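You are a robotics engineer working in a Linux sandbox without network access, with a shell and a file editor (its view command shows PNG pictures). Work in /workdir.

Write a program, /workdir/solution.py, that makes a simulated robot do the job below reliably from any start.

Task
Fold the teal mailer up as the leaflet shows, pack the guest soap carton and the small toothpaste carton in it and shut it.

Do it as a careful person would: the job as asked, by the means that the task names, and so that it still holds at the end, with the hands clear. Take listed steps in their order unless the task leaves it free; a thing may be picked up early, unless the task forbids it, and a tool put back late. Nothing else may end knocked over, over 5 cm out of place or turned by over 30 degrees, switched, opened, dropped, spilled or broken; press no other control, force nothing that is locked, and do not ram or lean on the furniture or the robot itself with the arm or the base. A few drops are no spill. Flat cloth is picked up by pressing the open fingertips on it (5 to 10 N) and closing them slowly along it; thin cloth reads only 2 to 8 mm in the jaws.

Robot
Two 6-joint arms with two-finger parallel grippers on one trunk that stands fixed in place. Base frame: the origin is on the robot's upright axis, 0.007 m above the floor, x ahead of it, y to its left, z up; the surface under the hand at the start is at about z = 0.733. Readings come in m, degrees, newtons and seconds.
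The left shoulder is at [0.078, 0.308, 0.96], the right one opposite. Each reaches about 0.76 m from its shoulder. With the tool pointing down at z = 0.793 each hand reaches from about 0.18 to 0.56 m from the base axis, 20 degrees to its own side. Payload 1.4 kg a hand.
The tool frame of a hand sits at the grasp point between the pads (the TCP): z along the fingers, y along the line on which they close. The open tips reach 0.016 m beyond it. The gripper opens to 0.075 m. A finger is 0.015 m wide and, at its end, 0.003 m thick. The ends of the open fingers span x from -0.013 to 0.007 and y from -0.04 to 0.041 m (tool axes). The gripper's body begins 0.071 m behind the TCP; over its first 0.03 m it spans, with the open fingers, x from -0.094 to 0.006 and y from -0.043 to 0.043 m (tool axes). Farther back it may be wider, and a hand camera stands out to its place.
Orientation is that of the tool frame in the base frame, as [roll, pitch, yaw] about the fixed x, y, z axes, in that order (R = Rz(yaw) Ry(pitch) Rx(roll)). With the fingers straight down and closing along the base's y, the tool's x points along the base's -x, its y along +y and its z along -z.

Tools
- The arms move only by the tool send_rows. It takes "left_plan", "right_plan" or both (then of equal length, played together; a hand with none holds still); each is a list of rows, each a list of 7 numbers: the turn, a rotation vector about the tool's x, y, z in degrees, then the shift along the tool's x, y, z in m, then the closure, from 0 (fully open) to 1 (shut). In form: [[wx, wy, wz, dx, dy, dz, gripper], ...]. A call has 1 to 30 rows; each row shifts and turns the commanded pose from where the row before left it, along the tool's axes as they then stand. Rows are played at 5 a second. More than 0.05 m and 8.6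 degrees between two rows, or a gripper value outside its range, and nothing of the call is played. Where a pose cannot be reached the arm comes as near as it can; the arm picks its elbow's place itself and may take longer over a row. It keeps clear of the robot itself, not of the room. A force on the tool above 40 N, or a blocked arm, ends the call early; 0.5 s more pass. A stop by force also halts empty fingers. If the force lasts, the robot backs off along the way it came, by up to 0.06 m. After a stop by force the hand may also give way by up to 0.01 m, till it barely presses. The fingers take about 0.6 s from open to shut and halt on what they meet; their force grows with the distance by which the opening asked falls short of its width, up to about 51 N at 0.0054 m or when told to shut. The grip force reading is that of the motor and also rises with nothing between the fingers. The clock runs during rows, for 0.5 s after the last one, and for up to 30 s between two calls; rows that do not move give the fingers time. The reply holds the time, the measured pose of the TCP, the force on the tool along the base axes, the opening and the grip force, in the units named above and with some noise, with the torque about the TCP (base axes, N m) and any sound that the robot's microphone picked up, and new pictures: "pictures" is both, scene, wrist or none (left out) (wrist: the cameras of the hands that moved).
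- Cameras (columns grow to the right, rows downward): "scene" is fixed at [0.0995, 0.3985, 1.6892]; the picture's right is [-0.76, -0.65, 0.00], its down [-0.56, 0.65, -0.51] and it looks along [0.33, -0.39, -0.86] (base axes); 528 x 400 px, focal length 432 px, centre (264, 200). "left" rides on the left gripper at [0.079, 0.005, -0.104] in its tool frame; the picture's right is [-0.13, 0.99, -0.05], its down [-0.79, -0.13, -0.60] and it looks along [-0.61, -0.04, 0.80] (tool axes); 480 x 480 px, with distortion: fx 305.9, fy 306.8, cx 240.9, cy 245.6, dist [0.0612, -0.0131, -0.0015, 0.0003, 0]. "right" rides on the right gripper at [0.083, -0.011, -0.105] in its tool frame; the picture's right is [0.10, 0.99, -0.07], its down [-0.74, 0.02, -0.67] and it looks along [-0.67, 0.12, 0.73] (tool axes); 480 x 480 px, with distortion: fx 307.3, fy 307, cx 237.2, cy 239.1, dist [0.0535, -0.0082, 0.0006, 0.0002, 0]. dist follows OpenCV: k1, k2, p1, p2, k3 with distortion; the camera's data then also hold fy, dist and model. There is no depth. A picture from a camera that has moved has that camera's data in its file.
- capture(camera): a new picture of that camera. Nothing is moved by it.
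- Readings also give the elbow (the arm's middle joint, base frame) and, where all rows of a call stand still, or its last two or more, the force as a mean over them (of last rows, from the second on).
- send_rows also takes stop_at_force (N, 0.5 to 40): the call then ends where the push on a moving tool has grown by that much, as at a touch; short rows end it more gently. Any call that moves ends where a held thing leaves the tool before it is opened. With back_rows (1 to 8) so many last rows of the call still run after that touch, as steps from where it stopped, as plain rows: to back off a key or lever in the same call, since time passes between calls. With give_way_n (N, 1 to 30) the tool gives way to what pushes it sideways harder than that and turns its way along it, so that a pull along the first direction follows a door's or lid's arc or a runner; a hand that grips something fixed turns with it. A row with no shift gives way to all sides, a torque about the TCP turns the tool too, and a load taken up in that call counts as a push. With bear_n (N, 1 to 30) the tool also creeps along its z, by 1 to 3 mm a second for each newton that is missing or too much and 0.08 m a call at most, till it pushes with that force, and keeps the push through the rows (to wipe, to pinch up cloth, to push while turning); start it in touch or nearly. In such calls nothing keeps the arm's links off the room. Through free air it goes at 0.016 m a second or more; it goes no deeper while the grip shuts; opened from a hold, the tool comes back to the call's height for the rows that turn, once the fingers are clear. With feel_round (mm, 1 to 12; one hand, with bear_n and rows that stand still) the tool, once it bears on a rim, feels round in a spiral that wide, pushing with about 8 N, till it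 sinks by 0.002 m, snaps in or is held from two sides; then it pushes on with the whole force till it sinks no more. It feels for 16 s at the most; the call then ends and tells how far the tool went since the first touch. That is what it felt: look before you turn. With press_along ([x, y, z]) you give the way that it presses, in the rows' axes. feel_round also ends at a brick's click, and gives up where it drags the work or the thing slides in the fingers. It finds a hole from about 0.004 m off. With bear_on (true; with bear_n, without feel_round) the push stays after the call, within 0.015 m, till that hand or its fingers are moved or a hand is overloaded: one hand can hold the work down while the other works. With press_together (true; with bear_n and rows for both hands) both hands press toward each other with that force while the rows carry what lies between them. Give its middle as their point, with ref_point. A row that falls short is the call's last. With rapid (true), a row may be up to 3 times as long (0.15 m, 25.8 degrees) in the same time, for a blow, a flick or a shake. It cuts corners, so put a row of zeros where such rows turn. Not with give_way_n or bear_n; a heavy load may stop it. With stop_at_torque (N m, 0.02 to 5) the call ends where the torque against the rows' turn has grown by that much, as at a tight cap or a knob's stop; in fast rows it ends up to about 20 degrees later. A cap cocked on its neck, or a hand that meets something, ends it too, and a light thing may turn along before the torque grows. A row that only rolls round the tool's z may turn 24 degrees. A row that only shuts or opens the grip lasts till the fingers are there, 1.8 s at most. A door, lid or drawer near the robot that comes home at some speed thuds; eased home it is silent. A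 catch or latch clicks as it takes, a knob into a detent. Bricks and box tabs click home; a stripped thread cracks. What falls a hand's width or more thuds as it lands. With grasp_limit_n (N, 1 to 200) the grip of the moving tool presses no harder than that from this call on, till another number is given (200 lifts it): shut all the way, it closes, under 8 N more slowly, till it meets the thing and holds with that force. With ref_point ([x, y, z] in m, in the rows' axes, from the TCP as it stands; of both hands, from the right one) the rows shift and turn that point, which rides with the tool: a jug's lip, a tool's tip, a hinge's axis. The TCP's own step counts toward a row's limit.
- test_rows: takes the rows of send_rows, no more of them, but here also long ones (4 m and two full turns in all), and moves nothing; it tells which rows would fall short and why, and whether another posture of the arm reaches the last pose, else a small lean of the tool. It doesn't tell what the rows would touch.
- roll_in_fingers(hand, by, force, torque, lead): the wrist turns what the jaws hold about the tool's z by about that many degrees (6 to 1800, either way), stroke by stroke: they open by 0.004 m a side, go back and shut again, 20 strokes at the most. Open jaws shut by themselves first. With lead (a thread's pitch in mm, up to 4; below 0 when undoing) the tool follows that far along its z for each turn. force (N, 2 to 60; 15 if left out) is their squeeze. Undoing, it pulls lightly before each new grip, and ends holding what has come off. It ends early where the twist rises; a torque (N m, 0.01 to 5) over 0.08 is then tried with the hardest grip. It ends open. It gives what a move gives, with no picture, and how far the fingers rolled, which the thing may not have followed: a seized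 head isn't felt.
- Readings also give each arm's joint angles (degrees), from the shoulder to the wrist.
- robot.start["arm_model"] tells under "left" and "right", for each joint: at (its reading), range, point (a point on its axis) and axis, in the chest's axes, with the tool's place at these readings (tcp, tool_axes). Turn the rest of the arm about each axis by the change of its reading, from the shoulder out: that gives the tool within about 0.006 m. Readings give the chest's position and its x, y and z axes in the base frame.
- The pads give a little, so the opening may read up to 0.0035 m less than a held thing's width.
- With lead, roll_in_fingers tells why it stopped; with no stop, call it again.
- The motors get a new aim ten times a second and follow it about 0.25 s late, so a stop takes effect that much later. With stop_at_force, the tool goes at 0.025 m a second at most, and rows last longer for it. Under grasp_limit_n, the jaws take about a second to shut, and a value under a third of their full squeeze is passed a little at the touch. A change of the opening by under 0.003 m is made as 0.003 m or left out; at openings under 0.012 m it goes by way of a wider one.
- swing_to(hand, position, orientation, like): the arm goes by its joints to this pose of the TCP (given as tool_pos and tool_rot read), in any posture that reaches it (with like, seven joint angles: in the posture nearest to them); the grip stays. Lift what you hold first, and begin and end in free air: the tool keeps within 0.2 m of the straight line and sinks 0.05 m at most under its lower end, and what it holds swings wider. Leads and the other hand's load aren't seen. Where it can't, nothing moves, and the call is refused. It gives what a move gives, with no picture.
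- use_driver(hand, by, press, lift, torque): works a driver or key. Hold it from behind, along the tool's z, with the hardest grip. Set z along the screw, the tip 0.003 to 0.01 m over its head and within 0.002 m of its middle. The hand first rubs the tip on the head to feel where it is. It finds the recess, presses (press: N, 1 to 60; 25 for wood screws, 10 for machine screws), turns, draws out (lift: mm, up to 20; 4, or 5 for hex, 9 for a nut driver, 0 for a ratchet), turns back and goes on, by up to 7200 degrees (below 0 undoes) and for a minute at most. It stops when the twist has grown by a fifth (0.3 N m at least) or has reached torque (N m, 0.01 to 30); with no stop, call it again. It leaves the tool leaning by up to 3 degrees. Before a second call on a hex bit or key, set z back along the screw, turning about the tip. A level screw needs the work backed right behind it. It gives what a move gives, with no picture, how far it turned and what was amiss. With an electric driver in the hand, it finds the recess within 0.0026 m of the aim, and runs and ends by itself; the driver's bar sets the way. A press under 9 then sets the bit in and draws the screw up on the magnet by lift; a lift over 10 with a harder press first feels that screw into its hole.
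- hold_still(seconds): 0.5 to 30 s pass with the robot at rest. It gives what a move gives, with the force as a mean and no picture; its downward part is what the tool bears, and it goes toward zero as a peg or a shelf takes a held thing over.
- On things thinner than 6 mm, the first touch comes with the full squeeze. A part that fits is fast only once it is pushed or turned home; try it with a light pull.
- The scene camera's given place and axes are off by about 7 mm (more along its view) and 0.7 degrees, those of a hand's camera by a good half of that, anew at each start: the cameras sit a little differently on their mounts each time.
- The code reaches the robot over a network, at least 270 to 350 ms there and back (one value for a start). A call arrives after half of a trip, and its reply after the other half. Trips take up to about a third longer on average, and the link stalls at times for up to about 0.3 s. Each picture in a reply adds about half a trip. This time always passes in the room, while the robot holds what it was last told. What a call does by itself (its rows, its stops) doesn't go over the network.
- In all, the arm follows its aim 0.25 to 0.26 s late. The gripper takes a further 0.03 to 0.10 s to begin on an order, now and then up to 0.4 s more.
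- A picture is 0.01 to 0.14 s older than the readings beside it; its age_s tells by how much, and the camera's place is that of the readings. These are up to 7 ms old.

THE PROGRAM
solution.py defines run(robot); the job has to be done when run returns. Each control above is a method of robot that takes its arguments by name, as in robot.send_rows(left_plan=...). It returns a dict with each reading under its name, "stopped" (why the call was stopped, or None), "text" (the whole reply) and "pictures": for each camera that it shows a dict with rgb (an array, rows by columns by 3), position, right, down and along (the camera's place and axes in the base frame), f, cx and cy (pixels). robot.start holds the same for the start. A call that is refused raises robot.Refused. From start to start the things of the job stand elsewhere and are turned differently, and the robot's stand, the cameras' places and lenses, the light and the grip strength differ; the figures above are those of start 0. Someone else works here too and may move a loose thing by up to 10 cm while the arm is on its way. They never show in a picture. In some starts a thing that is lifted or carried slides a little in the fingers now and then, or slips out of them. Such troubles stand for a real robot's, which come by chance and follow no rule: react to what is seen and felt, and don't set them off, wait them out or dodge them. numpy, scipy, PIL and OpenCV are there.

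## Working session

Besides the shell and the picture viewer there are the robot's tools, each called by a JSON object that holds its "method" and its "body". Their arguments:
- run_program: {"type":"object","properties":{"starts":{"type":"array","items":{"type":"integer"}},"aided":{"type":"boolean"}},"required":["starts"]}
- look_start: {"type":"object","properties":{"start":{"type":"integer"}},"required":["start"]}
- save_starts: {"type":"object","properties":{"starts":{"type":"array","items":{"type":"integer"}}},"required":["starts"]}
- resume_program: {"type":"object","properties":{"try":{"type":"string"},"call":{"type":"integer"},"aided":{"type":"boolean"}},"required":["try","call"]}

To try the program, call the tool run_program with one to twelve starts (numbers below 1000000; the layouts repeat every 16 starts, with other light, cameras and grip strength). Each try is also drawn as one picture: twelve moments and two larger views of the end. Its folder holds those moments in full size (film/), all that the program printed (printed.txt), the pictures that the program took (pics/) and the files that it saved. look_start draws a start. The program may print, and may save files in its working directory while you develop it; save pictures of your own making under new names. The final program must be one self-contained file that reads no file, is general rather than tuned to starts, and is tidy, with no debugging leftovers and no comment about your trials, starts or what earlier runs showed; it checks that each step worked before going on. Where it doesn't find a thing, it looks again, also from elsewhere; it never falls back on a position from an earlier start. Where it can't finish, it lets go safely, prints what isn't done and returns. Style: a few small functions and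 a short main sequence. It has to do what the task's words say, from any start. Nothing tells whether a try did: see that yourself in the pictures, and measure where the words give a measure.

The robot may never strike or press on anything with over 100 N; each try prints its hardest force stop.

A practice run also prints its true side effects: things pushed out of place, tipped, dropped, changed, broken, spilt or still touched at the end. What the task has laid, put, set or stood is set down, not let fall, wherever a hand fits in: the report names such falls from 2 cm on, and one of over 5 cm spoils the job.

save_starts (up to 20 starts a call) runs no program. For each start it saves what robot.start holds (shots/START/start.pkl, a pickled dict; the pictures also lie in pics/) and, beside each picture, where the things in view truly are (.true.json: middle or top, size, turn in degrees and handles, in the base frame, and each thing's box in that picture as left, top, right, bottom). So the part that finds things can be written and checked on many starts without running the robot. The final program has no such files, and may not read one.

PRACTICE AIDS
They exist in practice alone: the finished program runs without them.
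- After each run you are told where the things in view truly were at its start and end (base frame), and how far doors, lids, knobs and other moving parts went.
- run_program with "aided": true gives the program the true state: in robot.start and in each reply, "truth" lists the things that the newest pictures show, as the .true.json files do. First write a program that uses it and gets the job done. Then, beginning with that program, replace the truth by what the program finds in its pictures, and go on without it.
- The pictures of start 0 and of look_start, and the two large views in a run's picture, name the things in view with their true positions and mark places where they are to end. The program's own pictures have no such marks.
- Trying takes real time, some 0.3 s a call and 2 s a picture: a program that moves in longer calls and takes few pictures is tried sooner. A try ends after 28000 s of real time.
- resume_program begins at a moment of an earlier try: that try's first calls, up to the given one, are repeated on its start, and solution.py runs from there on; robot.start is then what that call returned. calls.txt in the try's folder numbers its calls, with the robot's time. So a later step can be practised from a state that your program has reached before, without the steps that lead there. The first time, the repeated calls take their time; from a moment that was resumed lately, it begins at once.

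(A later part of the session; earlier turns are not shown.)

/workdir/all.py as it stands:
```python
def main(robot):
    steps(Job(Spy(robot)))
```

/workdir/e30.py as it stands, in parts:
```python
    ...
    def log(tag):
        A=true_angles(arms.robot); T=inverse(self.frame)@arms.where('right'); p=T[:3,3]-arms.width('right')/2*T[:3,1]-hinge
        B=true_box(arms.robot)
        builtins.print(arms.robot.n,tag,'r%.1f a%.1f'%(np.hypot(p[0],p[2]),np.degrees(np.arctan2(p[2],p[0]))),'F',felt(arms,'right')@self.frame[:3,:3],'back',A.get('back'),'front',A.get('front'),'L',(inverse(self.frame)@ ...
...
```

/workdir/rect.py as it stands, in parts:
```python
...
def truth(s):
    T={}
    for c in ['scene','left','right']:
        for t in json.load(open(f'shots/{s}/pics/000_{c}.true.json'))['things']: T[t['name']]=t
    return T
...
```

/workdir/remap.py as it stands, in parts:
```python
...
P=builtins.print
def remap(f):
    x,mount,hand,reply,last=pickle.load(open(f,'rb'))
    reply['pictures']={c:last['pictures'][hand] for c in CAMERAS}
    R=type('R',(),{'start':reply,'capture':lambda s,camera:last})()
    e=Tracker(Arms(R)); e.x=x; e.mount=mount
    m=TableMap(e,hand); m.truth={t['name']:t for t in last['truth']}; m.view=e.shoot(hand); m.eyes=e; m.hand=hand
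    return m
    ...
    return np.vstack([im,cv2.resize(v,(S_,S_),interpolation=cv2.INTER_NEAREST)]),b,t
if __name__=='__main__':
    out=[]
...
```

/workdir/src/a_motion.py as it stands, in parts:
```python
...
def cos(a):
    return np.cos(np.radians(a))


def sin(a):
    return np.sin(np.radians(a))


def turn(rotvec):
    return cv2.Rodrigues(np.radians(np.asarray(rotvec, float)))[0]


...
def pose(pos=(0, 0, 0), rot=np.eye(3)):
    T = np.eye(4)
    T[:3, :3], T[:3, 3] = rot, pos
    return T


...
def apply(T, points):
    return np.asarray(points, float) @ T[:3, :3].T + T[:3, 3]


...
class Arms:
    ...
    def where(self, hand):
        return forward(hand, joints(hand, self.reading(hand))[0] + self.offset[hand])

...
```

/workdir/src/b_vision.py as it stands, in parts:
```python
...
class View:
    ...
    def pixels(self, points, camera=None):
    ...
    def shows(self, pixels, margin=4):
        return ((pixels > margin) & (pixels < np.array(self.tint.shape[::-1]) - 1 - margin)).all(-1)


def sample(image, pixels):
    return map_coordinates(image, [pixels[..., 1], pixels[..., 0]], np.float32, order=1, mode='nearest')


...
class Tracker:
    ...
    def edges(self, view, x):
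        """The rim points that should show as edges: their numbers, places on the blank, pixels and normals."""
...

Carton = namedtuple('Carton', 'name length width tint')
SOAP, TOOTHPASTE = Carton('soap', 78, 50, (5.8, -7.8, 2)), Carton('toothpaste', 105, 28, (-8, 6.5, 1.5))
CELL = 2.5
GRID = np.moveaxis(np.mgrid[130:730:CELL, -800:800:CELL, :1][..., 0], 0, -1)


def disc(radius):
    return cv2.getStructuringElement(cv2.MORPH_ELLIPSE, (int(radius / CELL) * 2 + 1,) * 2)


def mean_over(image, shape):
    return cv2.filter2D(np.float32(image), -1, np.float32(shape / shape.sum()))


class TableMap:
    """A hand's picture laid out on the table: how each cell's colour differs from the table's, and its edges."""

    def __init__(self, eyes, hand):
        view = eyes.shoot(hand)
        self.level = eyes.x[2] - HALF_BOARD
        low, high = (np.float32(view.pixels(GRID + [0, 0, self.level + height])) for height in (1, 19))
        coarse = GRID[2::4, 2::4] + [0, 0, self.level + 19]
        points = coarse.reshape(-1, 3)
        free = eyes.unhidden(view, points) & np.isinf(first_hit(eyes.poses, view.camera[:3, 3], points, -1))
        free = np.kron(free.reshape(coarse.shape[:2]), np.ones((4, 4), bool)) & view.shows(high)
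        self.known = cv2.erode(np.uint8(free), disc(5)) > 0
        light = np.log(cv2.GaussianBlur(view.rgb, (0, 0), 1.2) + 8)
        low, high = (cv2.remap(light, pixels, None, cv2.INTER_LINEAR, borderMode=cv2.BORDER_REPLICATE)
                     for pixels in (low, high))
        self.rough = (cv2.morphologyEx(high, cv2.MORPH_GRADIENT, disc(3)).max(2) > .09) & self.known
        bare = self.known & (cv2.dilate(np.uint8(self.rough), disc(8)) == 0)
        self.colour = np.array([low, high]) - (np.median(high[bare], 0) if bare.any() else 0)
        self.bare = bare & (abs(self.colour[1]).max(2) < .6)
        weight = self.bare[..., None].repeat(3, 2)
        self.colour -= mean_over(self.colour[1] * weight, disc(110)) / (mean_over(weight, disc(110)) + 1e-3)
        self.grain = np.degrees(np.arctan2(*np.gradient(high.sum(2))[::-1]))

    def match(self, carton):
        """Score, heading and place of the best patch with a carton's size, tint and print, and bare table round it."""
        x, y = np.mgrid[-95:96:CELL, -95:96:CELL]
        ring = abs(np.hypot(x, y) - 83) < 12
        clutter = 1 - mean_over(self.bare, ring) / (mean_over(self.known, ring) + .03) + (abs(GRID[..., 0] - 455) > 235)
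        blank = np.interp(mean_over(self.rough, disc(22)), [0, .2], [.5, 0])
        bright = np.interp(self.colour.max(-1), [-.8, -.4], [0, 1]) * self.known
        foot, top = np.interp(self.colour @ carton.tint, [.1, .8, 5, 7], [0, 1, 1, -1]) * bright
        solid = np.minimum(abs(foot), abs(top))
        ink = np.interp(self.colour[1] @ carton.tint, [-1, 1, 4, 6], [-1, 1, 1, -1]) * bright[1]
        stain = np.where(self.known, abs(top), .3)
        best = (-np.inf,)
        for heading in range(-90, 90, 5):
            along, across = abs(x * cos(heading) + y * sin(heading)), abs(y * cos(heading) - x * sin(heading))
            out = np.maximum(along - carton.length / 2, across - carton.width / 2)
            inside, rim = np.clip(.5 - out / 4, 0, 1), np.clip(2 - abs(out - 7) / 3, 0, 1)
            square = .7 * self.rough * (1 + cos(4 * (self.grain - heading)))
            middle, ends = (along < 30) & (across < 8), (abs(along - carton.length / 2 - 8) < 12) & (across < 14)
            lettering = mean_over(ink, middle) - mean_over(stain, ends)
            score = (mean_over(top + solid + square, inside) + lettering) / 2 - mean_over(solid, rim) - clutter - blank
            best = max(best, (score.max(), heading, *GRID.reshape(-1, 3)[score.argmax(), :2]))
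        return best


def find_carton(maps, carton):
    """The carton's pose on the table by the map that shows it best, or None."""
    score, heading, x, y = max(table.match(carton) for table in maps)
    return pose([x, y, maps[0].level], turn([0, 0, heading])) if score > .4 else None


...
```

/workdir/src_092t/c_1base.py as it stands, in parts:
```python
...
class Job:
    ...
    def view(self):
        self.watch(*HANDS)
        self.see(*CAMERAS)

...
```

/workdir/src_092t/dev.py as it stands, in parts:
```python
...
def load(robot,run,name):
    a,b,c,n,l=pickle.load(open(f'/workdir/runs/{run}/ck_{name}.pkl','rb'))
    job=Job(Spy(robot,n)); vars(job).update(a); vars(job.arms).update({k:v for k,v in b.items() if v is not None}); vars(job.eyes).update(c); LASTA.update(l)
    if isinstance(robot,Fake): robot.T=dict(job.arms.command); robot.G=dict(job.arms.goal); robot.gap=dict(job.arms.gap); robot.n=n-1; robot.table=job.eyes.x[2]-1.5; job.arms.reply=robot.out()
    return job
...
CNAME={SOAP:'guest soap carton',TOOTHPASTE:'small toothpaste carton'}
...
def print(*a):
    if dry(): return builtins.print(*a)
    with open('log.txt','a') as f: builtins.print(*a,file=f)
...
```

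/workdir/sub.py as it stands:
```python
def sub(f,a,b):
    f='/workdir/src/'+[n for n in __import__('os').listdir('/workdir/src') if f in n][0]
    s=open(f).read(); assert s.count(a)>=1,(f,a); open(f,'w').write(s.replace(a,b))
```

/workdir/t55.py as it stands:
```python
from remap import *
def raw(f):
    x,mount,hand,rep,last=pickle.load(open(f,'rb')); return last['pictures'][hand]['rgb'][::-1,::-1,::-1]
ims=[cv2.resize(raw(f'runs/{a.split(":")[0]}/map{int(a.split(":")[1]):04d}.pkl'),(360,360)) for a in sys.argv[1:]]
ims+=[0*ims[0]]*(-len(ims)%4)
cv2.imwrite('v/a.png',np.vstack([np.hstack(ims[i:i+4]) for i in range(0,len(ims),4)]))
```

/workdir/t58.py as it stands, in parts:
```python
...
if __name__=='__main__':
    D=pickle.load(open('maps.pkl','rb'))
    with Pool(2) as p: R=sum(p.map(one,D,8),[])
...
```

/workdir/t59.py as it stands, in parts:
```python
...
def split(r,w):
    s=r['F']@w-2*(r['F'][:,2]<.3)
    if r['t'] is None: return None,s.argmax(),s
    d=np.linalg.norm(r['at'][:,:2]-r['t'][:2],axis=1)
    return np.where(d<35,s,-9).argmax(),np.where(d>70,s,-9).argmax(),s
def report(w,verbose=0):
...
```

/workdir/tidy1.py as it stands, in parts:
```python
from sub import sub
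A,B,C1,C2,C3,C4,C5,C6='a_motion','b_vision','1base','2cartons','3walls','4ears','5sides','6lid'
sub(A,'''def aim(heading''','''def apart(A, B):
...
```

```bash
cd /workdir && python3 - <<'EOF'
from t59 import *
report((.6,-1,0,1,1),5)
for w in (.6,-1,0,2,0),(.6,-1,0,0,2),(.6,-.6,0,1,1),(.6,-1,.5,1,1),(.6,-.6,.5,1,1): report(w)
EOF
```

```text
soap (0.6, -1, 0, 1, 1) true [1.06 1.69 2.06 2.33] close [1.68 1.83 2.1 ] false [0.62 1.21 1.43] margin [0.64 0.85 0.86 0.96] best [1.66 1.95 2.07] badhead 0
   1.06 073_start5:019 [-0.05  0.16  0.98  0.61  0.64] False
   1.09 073_start5:031 [0.2  0.12 1.   0.47 0.62] False
   1.30 079_start29:028 [1.49 1.   1.   0.77 0.64] False
   1.39 083_start34:028 [1.42 0.97 1.   0.74 0.76] False
   1.49 087_start61:028 [1.47 0.82 1.   0.78 0.64] False
   1.43 087_start61:032 [0.36 0.03 1.   0.7  0.55] [ 352.5 -475.   -80. ]
   1.41 087_start61:038 [0.37 0.04 1.   0.67 0.56] [ 350.  -477.5  -80. ]
   1.34 089_start73:041 [0.42 0.08 1.   0.72 0.45] [ 400. -435.  -25.]
   1.33 089_start67:056 [0.33 0.05 1.   0.72 0.46] [ 425. -310.    5.]
   1.32 079_start25:035 [0.23 0.05 1.   0.72 0.51] [ 427.5 -450.   -20. ]
[287, 61, 58, 25, 73] [(np.float64(4.0), '087_start48:045'), (np.float64(4.0), '089_start64:043'), (np.float64(4.0), '089_start72:028')]
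toot (0.6, -1, 0, 1, 1) true [-0.25  1.5   1.87  2.15] close [-0.25  1.74  1.97] false [0.77 1.23 1.42] margin [0.54 0.64 0.72 0.75] best [1.73 1.73 1.89] badhead 1
   -0.25 099_start290:044 [-0.36  0.11  1.   -0.01  0.09] True
   0.83 089_start66:044 [0.61 0.06 0.93 0.18 0.35] True
   0.89 099_start290:029 [0.26 0.08 1.   0.48 0.33] False
   1.03 091_start82:029 [0.32 0.07 1.   0.55 0.35] False
   1.15 099_start225:029 [-0.12  0.13  1.    0.66  0.69] False
   1.42 079_start20:029 [0.58 0.21 1.   0.72 0.57] [ 260. -570.  -90.]
   1.35 099_start244:038 [0.48 0.16 1.   0.7  0.52] [ 255.  -622.5  -90. ]
   1.34 083_start44:029 [0.61 0.24 1.   0.66 0.56] [ 285. -485.  -85.]
   1.34 099_start1004:029 [0.59 0.22 1.   0.65 0.55] [ 282.5 -495.   -85. ]
   1.33 099_start1004:031 [0.46 0.21 1.   0.69 0.58] [252.5 515.  -90. ]
[20, 287, 225, 1004, 44] [(np.float64(4.0), '091_start75:029'), (np.float64(15.0), '089_start66:044'), (np.float64(70.0), '099_start290:044')]
soap (0.6, -1, 0, 2, 0) true [0.98 1.68 2.05 2.31] close [1.62 1.81 2.04] false [0.75 1.48 1.68] margin [0.59 0.69 0.72 0.74] best [1.84 1.91 2.09] badhead 0
toot (0.6, -1, 0, 2, 0) true [-0.32  1.61  2.02  2.26] close [-0.32  1.66  2.02] false [0.91 1.45 1.61] margin [0.29 0.66 0.68 0.72] best [1.8  1.89 2.09] badhead 1
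soap (0.6, -1, 0, 0, 2) true [1.1  1.55 2.03 2.36] close [1.75 1.86 2.14] false [0.69 1.17 1.49] margin [0.49 0.82 0.89 0.98] best [1.52 2.   2.  ] badhead 0
toot (0.6, -1, 0, 0, 2) true [-0.15  1.18  1.67  2.04] close [-0.15  1.69  1.91] false [0.86 1.23 1.37] margin [0.4  0.42 0.48 0.61] best [1.57 1.71 1.72] badhead 2
soap (0.6, -0.6, 0, 1, 1) true [1.13 1.8  2.11 2.37] close [1.71 1.95 2.16] false [0.76 1.25 1.45] margin [0.6  0.9  0.91 0.96] best [1.7  2.02 2.1 ] badhead 0
toot (0.6, -0.6, 0, 1, 1) true [-0.2   1.54  1.93  2.18] close [-0.2   1.79  2.04] false [0.88 1.32 1.51] margin [0.49 0.65 0.69 0.74] best [1.78 1.93 1.94] badhead 1
soap (0.6, -1, 0.5, 1, 1) true [1.55 2.19 2.56 2.83] close [2.18 2.33 2.6 ] false [1.1  1.71 1.93] margin [0.64 0.85 0.86 0.96] best [2.16 2.45 2.57] badhead 0
toot (0.6, -1, 0.5, 1, 1) true [0.25 1.92 2.37 2.65] close [0.25 2.24 2.47] false [1.24 1.72 1.92] margin [0.54 0.64 0.72 0.75] best [2.22 2.23 2.39] badhead 1
soap (0.6, -0.6, 0.5, 1, 1) true [1.61 2.3  2.61 2.87] close [2.21 2.41 2.66] false [1.26 1.75 1.95] margin [0.6  0.9  0.91 0.96] best [2.2  2.52 2.6 ] badhead 0
toot (0.6, -0.6, 0.5, 1, 1) true [0.3  1.96 2.43 2.68] close [0.3  2.29 2.54] false [1.35 1.82 2.01] margin [0.49 0.65 0.69 0.74] best [2.28 2.43 2.44] badhead 1
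```

```bash
cd /workdir && python3 - <<'EOF'
from t59 import *
import glob
for r in R:
    if r['t'] is not None and r['t'][4]>20 and r['vis']>.5:
        for w in (1,-1,0,0,0),(.6,-1,0,1,1):
            i,k,s=split(r,w); print(r['f'],r['c'],r['t'],'%.2f %.2f'%(s[i],s[k]),r['F'][i],r['at'][i])
o=[]
for f in sorted(glob.glob('runs/0[7-9]*/map*.pkl')):
    x=pickle.load(open(f,'rb'))
    for t in x[4]['truth']:
        if 'carton' in t['name'] and t['tilt']>20: o.append(f[5:].replace('/map0',':')[:-4]+t['name'][6]+str(int(t['tilt'])))
print(len(o),[a for a in o if a>'077'][:40])
EOF
grep "px=\|py=" runs/099_start290/trace.txt | head -4;  python3 t55.py 099_start290:{44,29} 089_start66:44 091_start82:29
```

```text
083_start37:064 toothpaste [ 382. -339.  762. -161.   90.] 0.86 -0.13 [0.9  0.04 1.   0.29 0.37] [ 360.  -347.5   20. ]
083_start37:064 toothpaste [ 382. -339.  762. -161.   90.] 1.48 0.63 [0.82 0.04 0.93 0.51 0.52] [ 370. -345.   20.]
083_start37:066 toothpaste [ 382. -339.  762. -161.   90.] 0.91 -0.21 [0.99 0.08 1.   0.41 0.57] [ 370.  -342.5   20. ]
083_start37:066 toothpaste [ 382. -339.  762. -161.   90.] 1.69 0.49 [0.99 0.09 1.   0.58 0.6 ] [ 372.5 -340.    20. ]
56 ['083_start37:064t90', '083_start37:066t90', '089_start66:377s180', '089_start66:378s180', '089_start66:380s180', '089_start66:381s180', '089_start66:383s180', '089_start66:396s180', '089_start66:397s180', '089_start66:399s180', '089_start66:400s180', '089_start66:402s180', '089_start66:415s180', '089_start66:416s180', '089_start66:418s180', '089_start66:419s180', '089_start66:421s180', '089_start66:434s180', '089_start66:435s180', '089_start66:437s180', '089_start66:438s180', '089_start66:440s180', '089_start66:453s180', '089_start66:454s180', '089_start66:456s180', '089_start66:457s180', '089_start66:459s180',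 '089_start66:472s180', '089_start66:473s180', '089_start66:475s180', '089_start66:476s180', '089_start66:478s180', '089_start66:491s180', '089_start66:492s180', '089_start66:494s180', '089_start66:495s180', '089_start66:497s180', '089_start66:510s180', '089_start66:511s180', '089_start66:513s180']
1 survey X=470 Y=-225 Z=750 px=374 py=-641 pyaw=-125 pz=759 sx=525 sy=29 syaw=96 sz=758 yaw=-137
375 pack r458,-28,15 F-0,0,4 w29 px=391 py=-454 pyaw=-40 pz=775
376 pack r265,-10,20 F0,0,1 w29 ptilt=5 px=411 py=-285 pyaw=52 pz=780
377 pack r198,-18,23 F0,0,0 w29 ptilt=12 py=-223 pyaw=86 pz=782
```

View /workdir/v/a.png

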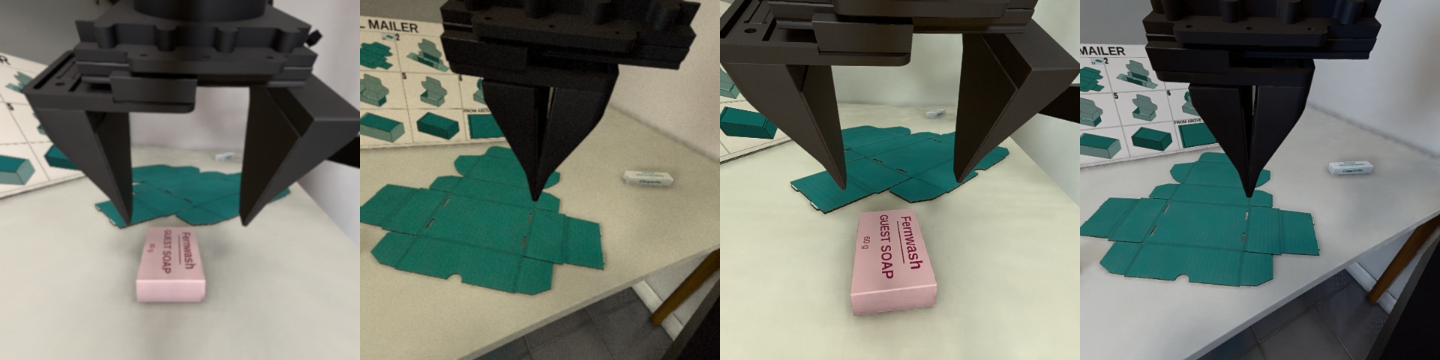

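```bash
cd /workdir && python3 - <<'EOF'
from sub import sub
B='b_vision'
sub(B,'''Carton = namedtuple('Carton', 'name length width tint')
SOAP, TOOTHPASTE = Carton('soap', 78, 50, (5.8, -7.8, 2)), Carton('toothpaste', 105, 28, (-8, 6.5, 1.5))
CELL = 2.5
GRID = np.moveaxis(np.mgrid[130:730:CELL, -800:800:CELL, :1][..., 0], 0, -1)
''','''# Each line of print has a length, a place across the carton's top and a height.
Carton = namedtuple('Carton', 'name length width tint lines')
SOAP = Carton('soap', 78, 50, (5.8, -7.8, 2), ((54, 14.7, 7.5), (44, 7.4, 2), (64, -3.8, 7.5), (12, -17.7, 4)))
TOOTHPASTE = Carton('toothpaste', 105, 28, (-8, 6.5, 1.5),
                    ((31, 8.6, 4.5), (60, 4.4, 1.2), (66, -1.7, 5.5), (11, -10.2, 2.5)))
CELL, HEADINGS = 2.5, range(-90, 90, 5)
GRID = np.moveaxis(np.mgrid[130:730:CELL, -800:800:CELL, :1][..., 0], 0, -1)
''')
sub(B,'''class TableMap:
    """A hand's picture laid out on the table: how each cell's colour differs from the table's, and its edges."""
''','''def offsets(heading, span=70):
    """For the cells round a spot, how far they lie along a heading and across it."""
    x, y = np.mgrid[-span:span + 1:CELL, -span:span + 1:CELL]
    return x * cos(heading) + y * sin(heading), y * cos(heading) - x * sin(heading)


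def stripe(offset, width):
    return np.clip(.5 + (width / 2 - offset) / 4, 0, 1) - np.clip(.5 - (width / 2 + offset) / 4, 0, 1)


def correlation(image, window, pattern):
    """How well the image, within the window round each cell, follows the pattern or its half turn."""
    spread = np.sqrt(np.maximum(mean_over(image ** 2, window) - mean_over(image, window) ** 2, 0) + 1e-4)
    pattern = pattern - np.average(pattern, weights=window)
    kernel = np.float32(window * pattern / np.sqrt(np.average(pattern ** 2, weights=window)) / window.sum())
    return np.maximum(cv2.filter2D(image, -1, kernel), cv2.filter2D(image, -1, cv2.flip(kernel, -1))) / spread


def strokes(view, pixels):
    """Two signs of print for the cells that show at these pixels: thin dark lines, and corners."""
    light = np.log(cv2.GaussianBlur(view.rgb, (0, 0), .8) + 8).mean(2)
    fine = sample(light, cv2.resize(pixels, None, fx=2, fy=2))
    lines = cv2.morphologyEx(fine, cv2.MORPH_BLACKHAT, disc(8))
    corners = 4 * np.sqrt(np.maximum(cv2.cornerMinEigenVal(fine, 3), 0))
    return [np.minimum(cv2.resize(image, None, fx=.5, fy=.5), most) for image, most in ((lines, .5), (corners, .3))]


class TableMap:
    """A hand's picture laid out on the table: how each cell's colour differs from the table's, its edges and print."""
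''')
s=open('src/b_vision.py').read()
a=s.index('    def match(self, carton):'); b=s.index('def find_carton')
s=s[:a-1]+'''        self.strokes = [image * self.known for image in strokes(view, tops)]

    def patch_scores(self, carton):
        """For each heading and cell, how well a patch there has the carton's size and tint."""
        blank = np.interp(mean_over(self.rough, disc(22)), [0, .2], [.5, 0])
        bright = np.interp(self.colour.max(-1), [-.8, -.4], [0, 1]) * self.known
        foot, top = np.interp(self.colour @ carton.tint, [.1, .8, 5, 7], [0, 1, 1, -1]) * bright
        solid = np.minimum(abs(foot), abs(top))
        ink = np.interp(self.colour[1] @ carton.tint, [-1, 1, 4, 6], [-1, 1, 1, -1]) * bright[1]
        stain = np.where(self.known, abs(top), .3)
        for heading in HEADINGS:
            along, across = np.abs(offsets(heading))
            out = np.maximum(along - carton.length / 2, across - carton.width / 2)
            inside, rim = np.clip(.5 - out / 4, 0, 1), np.clip(2 - abs(out - 7) / 3, 0, 1)
            square = .7 * self.rough * (1 + cos(4 * (self.grain - heading)))
            middle, ends = (along < 30) & (across < 8), (abs(along - carton.length / 2 - 8) < 12) & (across < 14)
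            lettering = mean_over(ink, middle) - mean_over(stain, ends)
            yield (mean_over(top + solid + square, inside) + lettering) / 2 - mean_over(solid, rim) - blank

    def print_scores(self, carton):
        """For each heading and cell, how well the strokes there follow the carton's lines of print."""
        for along, across in map(offsets, HEADINGS):
            window = stripe(along, carton.length - 8) * stripe(across, carton.width - 5)
            pattern = sum(stripe(along, length) * stripe(across - at, height) for length, at, height in carton.lines)
            yield sum(correlation(image, window, pattern) for image in self.strokes)

    def match(self, carton):
        """Score, heading and place of the spot that looks most like the carton and has bare table round it."""
        ring = abs(np.hypot(*offsets(0, 95)) - 83) < 12
        clutter = 1 - mean_over(self.bare, ring) / (mean_over(self.known, ring) + .03)
        clutter += (abs(GRID[..., 0] - 455) > 235) | (mean_over(self.known, disc(30)) < .3)
        scores = (.6 * a + b - clutter for a, b in zip(self.patch_scores(carton), self.print_scores(carton)))
        return max((s.max(), heading, *GRID.reshape(-1, 3)[s.argmax(), :2]) for s, heading in zip(scores, HEADINGS))


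'''+s[b:]
open('src/b_vision.py','w').write(s)
sub(B,"if score > .4 else None","if score > 1.3 else None")
sub(B,"low, high = (np.float32(view.pixels(GRID","feet, tops = (np.float32(view.pixels(GRID")
sub(B,"& view.shows(high)","& view.shows(tops)")
sub(B,"for pixels in (low, high))","for pixels in (feet, tops))")
EOF
./mk.sh all.py; grep -n '.\{121,\}' src/[a-c]_*.py; cat > t60.py <<'EOF'
# new match on all close-ups: score and offset from the old match
from remap import *
from multiprocessing import Pool
cv2.setNumThreads(1)
def one(d):
    f,st,n=d; m=remap(f); c=SOAP if n=='soap' else TOOTHPASTE; b=m.match(c); t=m.truth.get(CNAME[c])
    g=np.mgrid[-66:66:1.,34:-34:-1.,:1].T[0]; X=pose([*b[2:],m.level+19],turn([0,0,b[1]]))
    im=cv2.remap(np.uint8(m.view.rgb),np.float32(m.view.pixels(apply(X,g))),None,cv2.INTER_LINEAR)[...,::-1].copy()
    for sx,sy in product((1,-1),(1,-1)): cv2.circle(im,(int(66+sx*c.length/2),int(34+sy*c.width/2)),1,(255,0,0),-1)
    return b,f[5:].replace('/map0',':').replace('_start','.')[:-4],n,None if t is None else np.linalg.norm(np.array(b[2:])-np.array(t['centre'][:2])*1000).round(),im
if __name__=='__main__':
    D=[d for d in pickle.load(open('maps.pkl','rb')) if d[2]]
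    with Pool(2) as p: R=sorted(p.map(one,D,4),key=lambda r:r[0][0])
    pickle.dump(R,open('close2.pkl','wb'))
    P([(round(float(r[0][0]),2),r[1],r[2][0],r[3] and int(r[3])) for r in R[:14]]); P([(r[1],r[3]) for r in R if r[0][0]>1.3 and (r[3] is None or r[3]>30)])
    A=[cv2.putText(r[4],'%.1f %s'%(r[0][0],r[1]),(0,8),0,.3,(0,0,255)) for r in R[:60]]
    cv2.imwrite('v/a.png',np.vstack([np.hstack(A[i:i+10]) for i in range(0,60,10)]))
EOF
export OMP_NUM_THREADS=1 OPENBLAS_NUM_THREADS=1; time python3 t60.py
```

```text
[(0.82, '083.45:316', 's', 37), (1.11, '099.230:049', 's', 27), (1.18, '089.73:324', 's', 34), (1.33, '073.5:029', 's', 14), (1.48, '083.37:064', 't', 13), (1.67, '073.0:315', 't', 34), (1.69, '099.287:045', 's', 4), (1.69, '091.90:306', 's', 9), (1.69, '083.37:066', 't', 10), (1.72, '079.31:049', 's', 16), (1.74, '087.53:058', 't', 8), (1.78, '087.53:100', 't', 8), (1.81, '073.9:034', 's', 6), (1.82, '087.50:334', 's', 14)]
[('073.0:315', np.float64(34.0)), ('099.290:371', np.float64(33.0)), ('091.82:354', np.float64(31.0)), ('099.290:369', np.float64(32.0)), ('091.82:352', np.float64(35.0)), ('077.2:346', np.float64(33.0)), ('077.2:344', np.float64(37.0)), ('079.16:363', np.float64(35.0)), ('079.16:361', np.float64(35.0))]
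real	6m21.362s
user	12m18.044s
sys	0m8.898s
```

View /workdir/v/a.png

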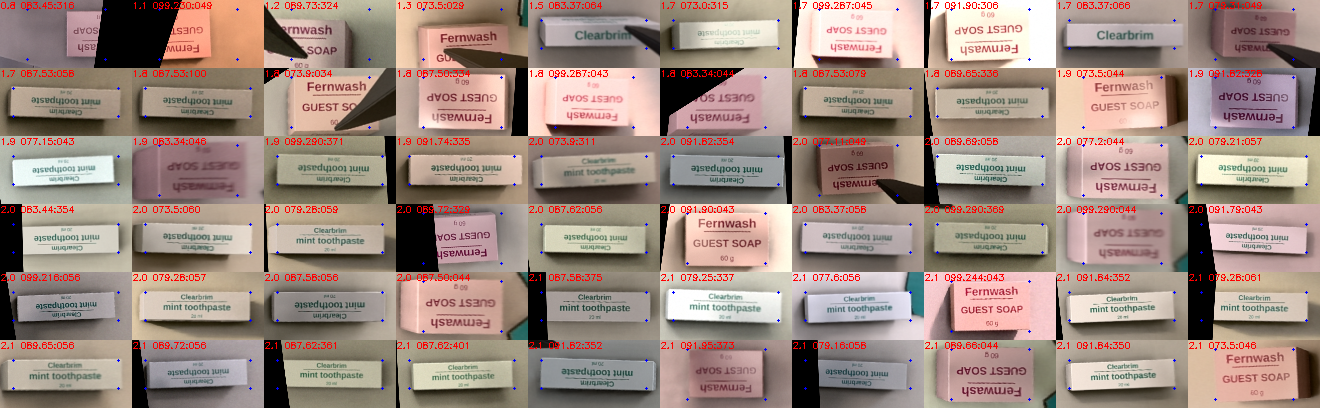

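```bash
cd /workdir && ls && wc -l src/*.py && cat src/c_2cartons.py
```

```text
all.py
bot0.py
cal13.pkl
cands.pkl
cast.py
cast2.py
close.pkl
close2.pkl
crop.py
dry.py
e0.py
e1.py
e10.py
e11.py
e12.py
e13.py
e14.py
e15.py
e16.py
e17.py
e18.py
e19.py
e2.py
e20.py
e21.py
e22.py
e23.py
e24.py
e25.py
e26.py
e27.py
e28.py
e29.py
e3.py
e30.py
e31.py
e32.py
e33.py
e4.py
e5.py
e6.py
e7.py
e8.py
e9.py
ends.py
geo.py
kin.py
kin0.py
lg
lib0.py
log.txt
maps.pkl
mk.sh
model.py
mont.py
near.pkl
pics
plot.py
rect.py
relook.py
remap.py
rolls.py
rowhash.py
runs
scores.pkl
scores2.pkl
shots
solution.py
solution_092.py
src
src_091
src_092
src_092t
src_run59
st.py
start0
sub.py
t1.py
t10.py
t11.py
t12.py
t13.py
t14.py
t15.py
t2.py
t20.py
t21.py
t22.py
t23.py
t24.py
t25.py
t26.py
t27.py
t3.py
t4.py
t40.py
t41.py
t42.py
t43.py
t44.py
t45.py
t46.py
t47.py
t48.py
t49.py
t5.py
t50.py
t51.py
t52.py
t53.out
t53.py
t54.py
t55.py
t56.py
t57.py
t58.py
t59.py
t6.py
t60.py
t7.py
t7b.py
t8.py
t9.py
tidy1.py
trc
v
  259 src/a_motion.py
  500 src/b_vision.py
  132 src/c_1base.py
  151 src/c_2cartons.py
  147 src/c_3walls.py
   66 src/c_4ears.py
   85 src/c_5sides.py
  148 src/c_6lid.py
   28 src/c_7main.py
  275 src/dev.py
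 1791 total

    # ------------------------------------------------------------ the cartons

    def scan(self):
        """Look over both ends of the bench for the cartons and for bare table."""
        maps = []
        for x, y, heading, lean, tilt in LOOKOUTS:
            self.arms.move({h: [Stop(pose([x, -y * s, 980], turn([-tilt * s, 0, 0]) @ aim(-heading * s, lean)), gap=0)]
                            for h, s in SIGN.items()}, speed=200, rest=2)
            maps += [TableMap(self.eyes, hand) for hand in HANDS]
        self.stand_back(*HANDS)
        maps += [TableMap(self.eyes, hand) for hand in HANDS]
        self.bare = bench_top(maps, self.eyes.x[:3])
        self.cartons = {carton: find_carton(maps, carton) for carton in (SOAP, TOOTHPASTE)}

    def grip_for(self, hand, spot):
        """The most upright grip across a carton that keeps the elbow bent, and a pose near it to look from."""
        grips = []
        for heading, lean, tilt in product((0, 180), (0, 15, 30, 40), (0, 10, -10, 20, -20)):
            grip = spot @ pose(7 * UP, turn([tilt, 0, 0]) @ aim(heading, lean))
            camera = inverse(spot) @ pose(70 * UP) @ grip @ self.eyes.mount[hand]
            ray = camera[:3, :3] @ [0, -.33, 1]
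            watch = pose(70 * UP + (ray[0] / ray[2] * (camera[2, 3] - 19) - camera[0, 3]) * spot[:3, 0]) @ grip
            (_, _, elbow, _, _, roll), room = joints(hand, grip)
            if min(room, joints(hand, watch)[1]) > 2 and apply(watch, CAMERA)[0] > BODY_FRONT:
                grips.append((lean + 2 * abs(tilt) + abs(roll) / 8 + 4 * max(45 - elbow, 0), grip, watch))
        if not grips:
            raise Trouble('a carton is out of reach')
        return min(grips, key=lambda found: found[0])[1:]

    def pick(self, carton):
        """Take a carton in the jaws of the nearer hand, and tell which that is."""
        arms = self.arms
        for _ in range(8):
            if self.cartons[carton] is None:
                self.scan()
                continue
            spot = self.cartons[carton]
            hand = HANDS[int(spot[1, 3] < 0)]
            grip, watch = self.grip_for(hand, spot)
            if watch[:3, 1] @ arms.goal[hand][:3, 1] < -.7:
                self.stand_back(hand)
            arms.move({hand: [Stop(watch, gap=FULL_OPEN)]}, speed=150, rest=3)
            seen = self.cartons[carton] = find_carton([TableMap(self.eyes, hand)], carton)
            if seen is None or apart(spot, seen)[0] > 15 or abs(seen[:3, 0] @ spot[:3, 1]) > sin(16):
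                continue
            grip = seen @ pose(rot=turn(180 * (seen[:3, 0] @ spot[:3, 0] < 0) * UP)) @ inverse(spot) @ grip
            arms.move({hand: [Stop(pose(30 * UP) @ grip), Stop(grip, speed=60)]}, rest=2)
            arms.squeeze(hand, GENTLE_GRIP)
            if self.holds(hand, carton):
                self.laden = hand
                return hand
            arms.move({hand: [Stop(grip, gap=FULL_OPEN)]}, rest=3, grasp_limit_n=200)
            arms.move({hand: [Stop(pose(50 * UP) @ grip)]})
        raise Trouble(f'the {carton.name} cannot be picked up')

    def holds(self, hand, carton):
        return 14 < self.arms.width(hand) < carton.width + 9

    def set_down(self, hand, carton, path, play):
        """Carry a carton along a path and let it go at the end. Tells whether it was still in the jaws."""
        arms = self.arms
        for T in path:
            arms.move({hand: [Stop(T)]}, speed=40 if T is path[-1] else 100)
            held = self.holds(hand, carton)
            if not held:
                break
        arms.move({hand: [Stop(T, gap=min(arms.width(hand) + play, FULL_OPEN))]}, rest=3, grasp_limit_n=200)
        self.cartons[carton], self.laden = None, None
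        arms.move({hand: [Stop(path[-2])]}, speed=60, rest=2)
        return held

    def in_the_way(self, points):
        """Where a carton would be hit by the blank or by the hands."""
        x, y = points[..., 0], points[..., 1]
        return (np.hypot(x - self.ahead, y) < 310) | (abs(y) < 405) & (x < 555)

    def make_room(self):
        """Set the cartons aside where they lie in the way."""
        self.scan()
        for carton in 3 * (SOAP, TOOTHPASTE):
            if self.cartons[carton] is not None and not self.in_the_way(self.cartons[carton][:3, 3]):
                continue
            hand = self.pick(carton)
            grip, level = self.arms.goal[hand], self.cartons[carton][2, 3]
            allowed = ~self.in_the_way(GRID) & (flat_distance(GRID, shoulder(hand)) < 520) & (abs(GRID[..., 1]) < 425)
            self.bare |= flat_distance(GRID, grip[:3, 3]) < 55
            spot = free_spot(self.bare, allowed, [self.ahead + 60, -400 * SIGN[hand], level])
            end = pose(spot + 6 * UP, BENCH @ fork(hand, lean_of(grip)))
            halfway = pose((grip + end)[:3, 3] / 2 + 15 * UP, aim(0, lean_of(grip)))
            halfway[0, 3] = min(halfway[0, 3], 500)
            if self.set_down(hand, carton, [pose(14 * UP) @ grip, halfway, pose(15 * UP) @ end, end], 30):
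                self.cartons[carton] = pose(spot, BENCH)
                self.bare &= flat_distance(GRID, spot) > 60
            self.arms.move({hand: [Stop(pose(50 * UP) @ end)]})
            self.stand_back(hand)

    def way_in(self, hand, carton, lean, x, y):
        """A hand's poses over a spot of the mailer's floor and down on it, tilted clear of the lid."""
        tilt = np.interp(y, [-22, 25], [3, 22])
        low = 9 + sin(tilt) * carton.width / 2
        return (self.frame @ pose([x, y - 1.9 * tilt, low + 88], fork(hand, lean, max(tilt, 12))),
                self.frame @ pose([x, y, low], fork(hand, lean, tilt)))

    def find_inside(self, hand, carton):
        """Look into the mailer: where on its floor a carton lies, or None."""
        self.arms.move({hand: [self.at([15 * SIGN[hand], -28, 140], fork(hand, 0, 10), gap=FULL_OPEN)]}, rest=2)
        self.eyes.loosen(3, 1.5)
        self.see(*HANDS)
        view, points = self.eyes.shoot(hand), np.mgrid[-80:81:2, -44:52 if carton is SOAP else -11:2, 20:21].T[0]
        pixels = view.pixels(apply(self.frame, points))
        pale, teal = (cv2.blur(sample(image, pixels), (3, 7)) for image in (view.rgb[..., 0] * ~view.teal, view.teal))
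        covered = points[(pale > .35 * pale.max()) & (teal < .6), :2]
        return np.percentile(covered, [6, 94], axis=0).mean(0) if len(covered) > 200 else None

    def settle(self, hand, carton, lean):
        """Shift a packed carton to its place, clear of where the wings come down. Tells whether it lies inside."""
        for _ in range(3):
            found = self.find_inside(hand, carton)
            if found is None:
                return False
            x, y = found[0], np.clip(found[1], LANE[TOOTHPASTE], LANE[carton])
            if abs(x) + carton.length / 2 < 60 and y > LANE[carton] - 14:
                break
            above, low = self.way_in(hand, carton, lean, x / 2, y)
            self.arms.move({hand: [Stop(above, gap=carton.width + 15), Stop(low, speed=40)]}, rest=2)
            self.arms.squeeze(hand, GENTLE_GRIP)
            above, end = self.way_in(hand, carton, lean, -x / 2, LANE[carton])
            self.set_down(hand, carton, [pose(8 * UP) @ low, blend(end, above, .15), end], 7)
            self.arms.move({hand: [Stop(above)]})
        return True

    def pack(self, carton):
        """Lay the soap along the back wall, or the toothpaste along the front wall."""
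        arms = self.arms
        for _ in range(4):
            self.stand_back(*HANDS)
            hand = self.pick(carton)
            grip, s = arms.goal[hand], SIGN[hand]
            lean, y = lean_of(grip), LANE[carton] + (carton.width - arms.width(hand)) / 2
            self.watch(OTHER[hand])
            arms.move({hand: [Stop(pose(14 * UP) @ grip), self.at([320 * s, 0, 22], aim(90 + 30 * s, lean)),
                              self.at([200 * s, -15, 26], fork(hand, lean, 12))]}, rest=2)
            self.see(*CAMERAS)
            beside = self.way_in(hand, carton, lean, 180 * s, y)[0]
            self.set_down(hand, carton, [beside, *self.way_in(hand, carton, lean, 0, y)], 7)
            packed = self.settle(hand, carton, lean)
            arms.move({hand: [Stop(beside)]}, speed=150)
            if packed:
                return
        raise Trouble(f'the {carton.name} keeps slipping out')
```

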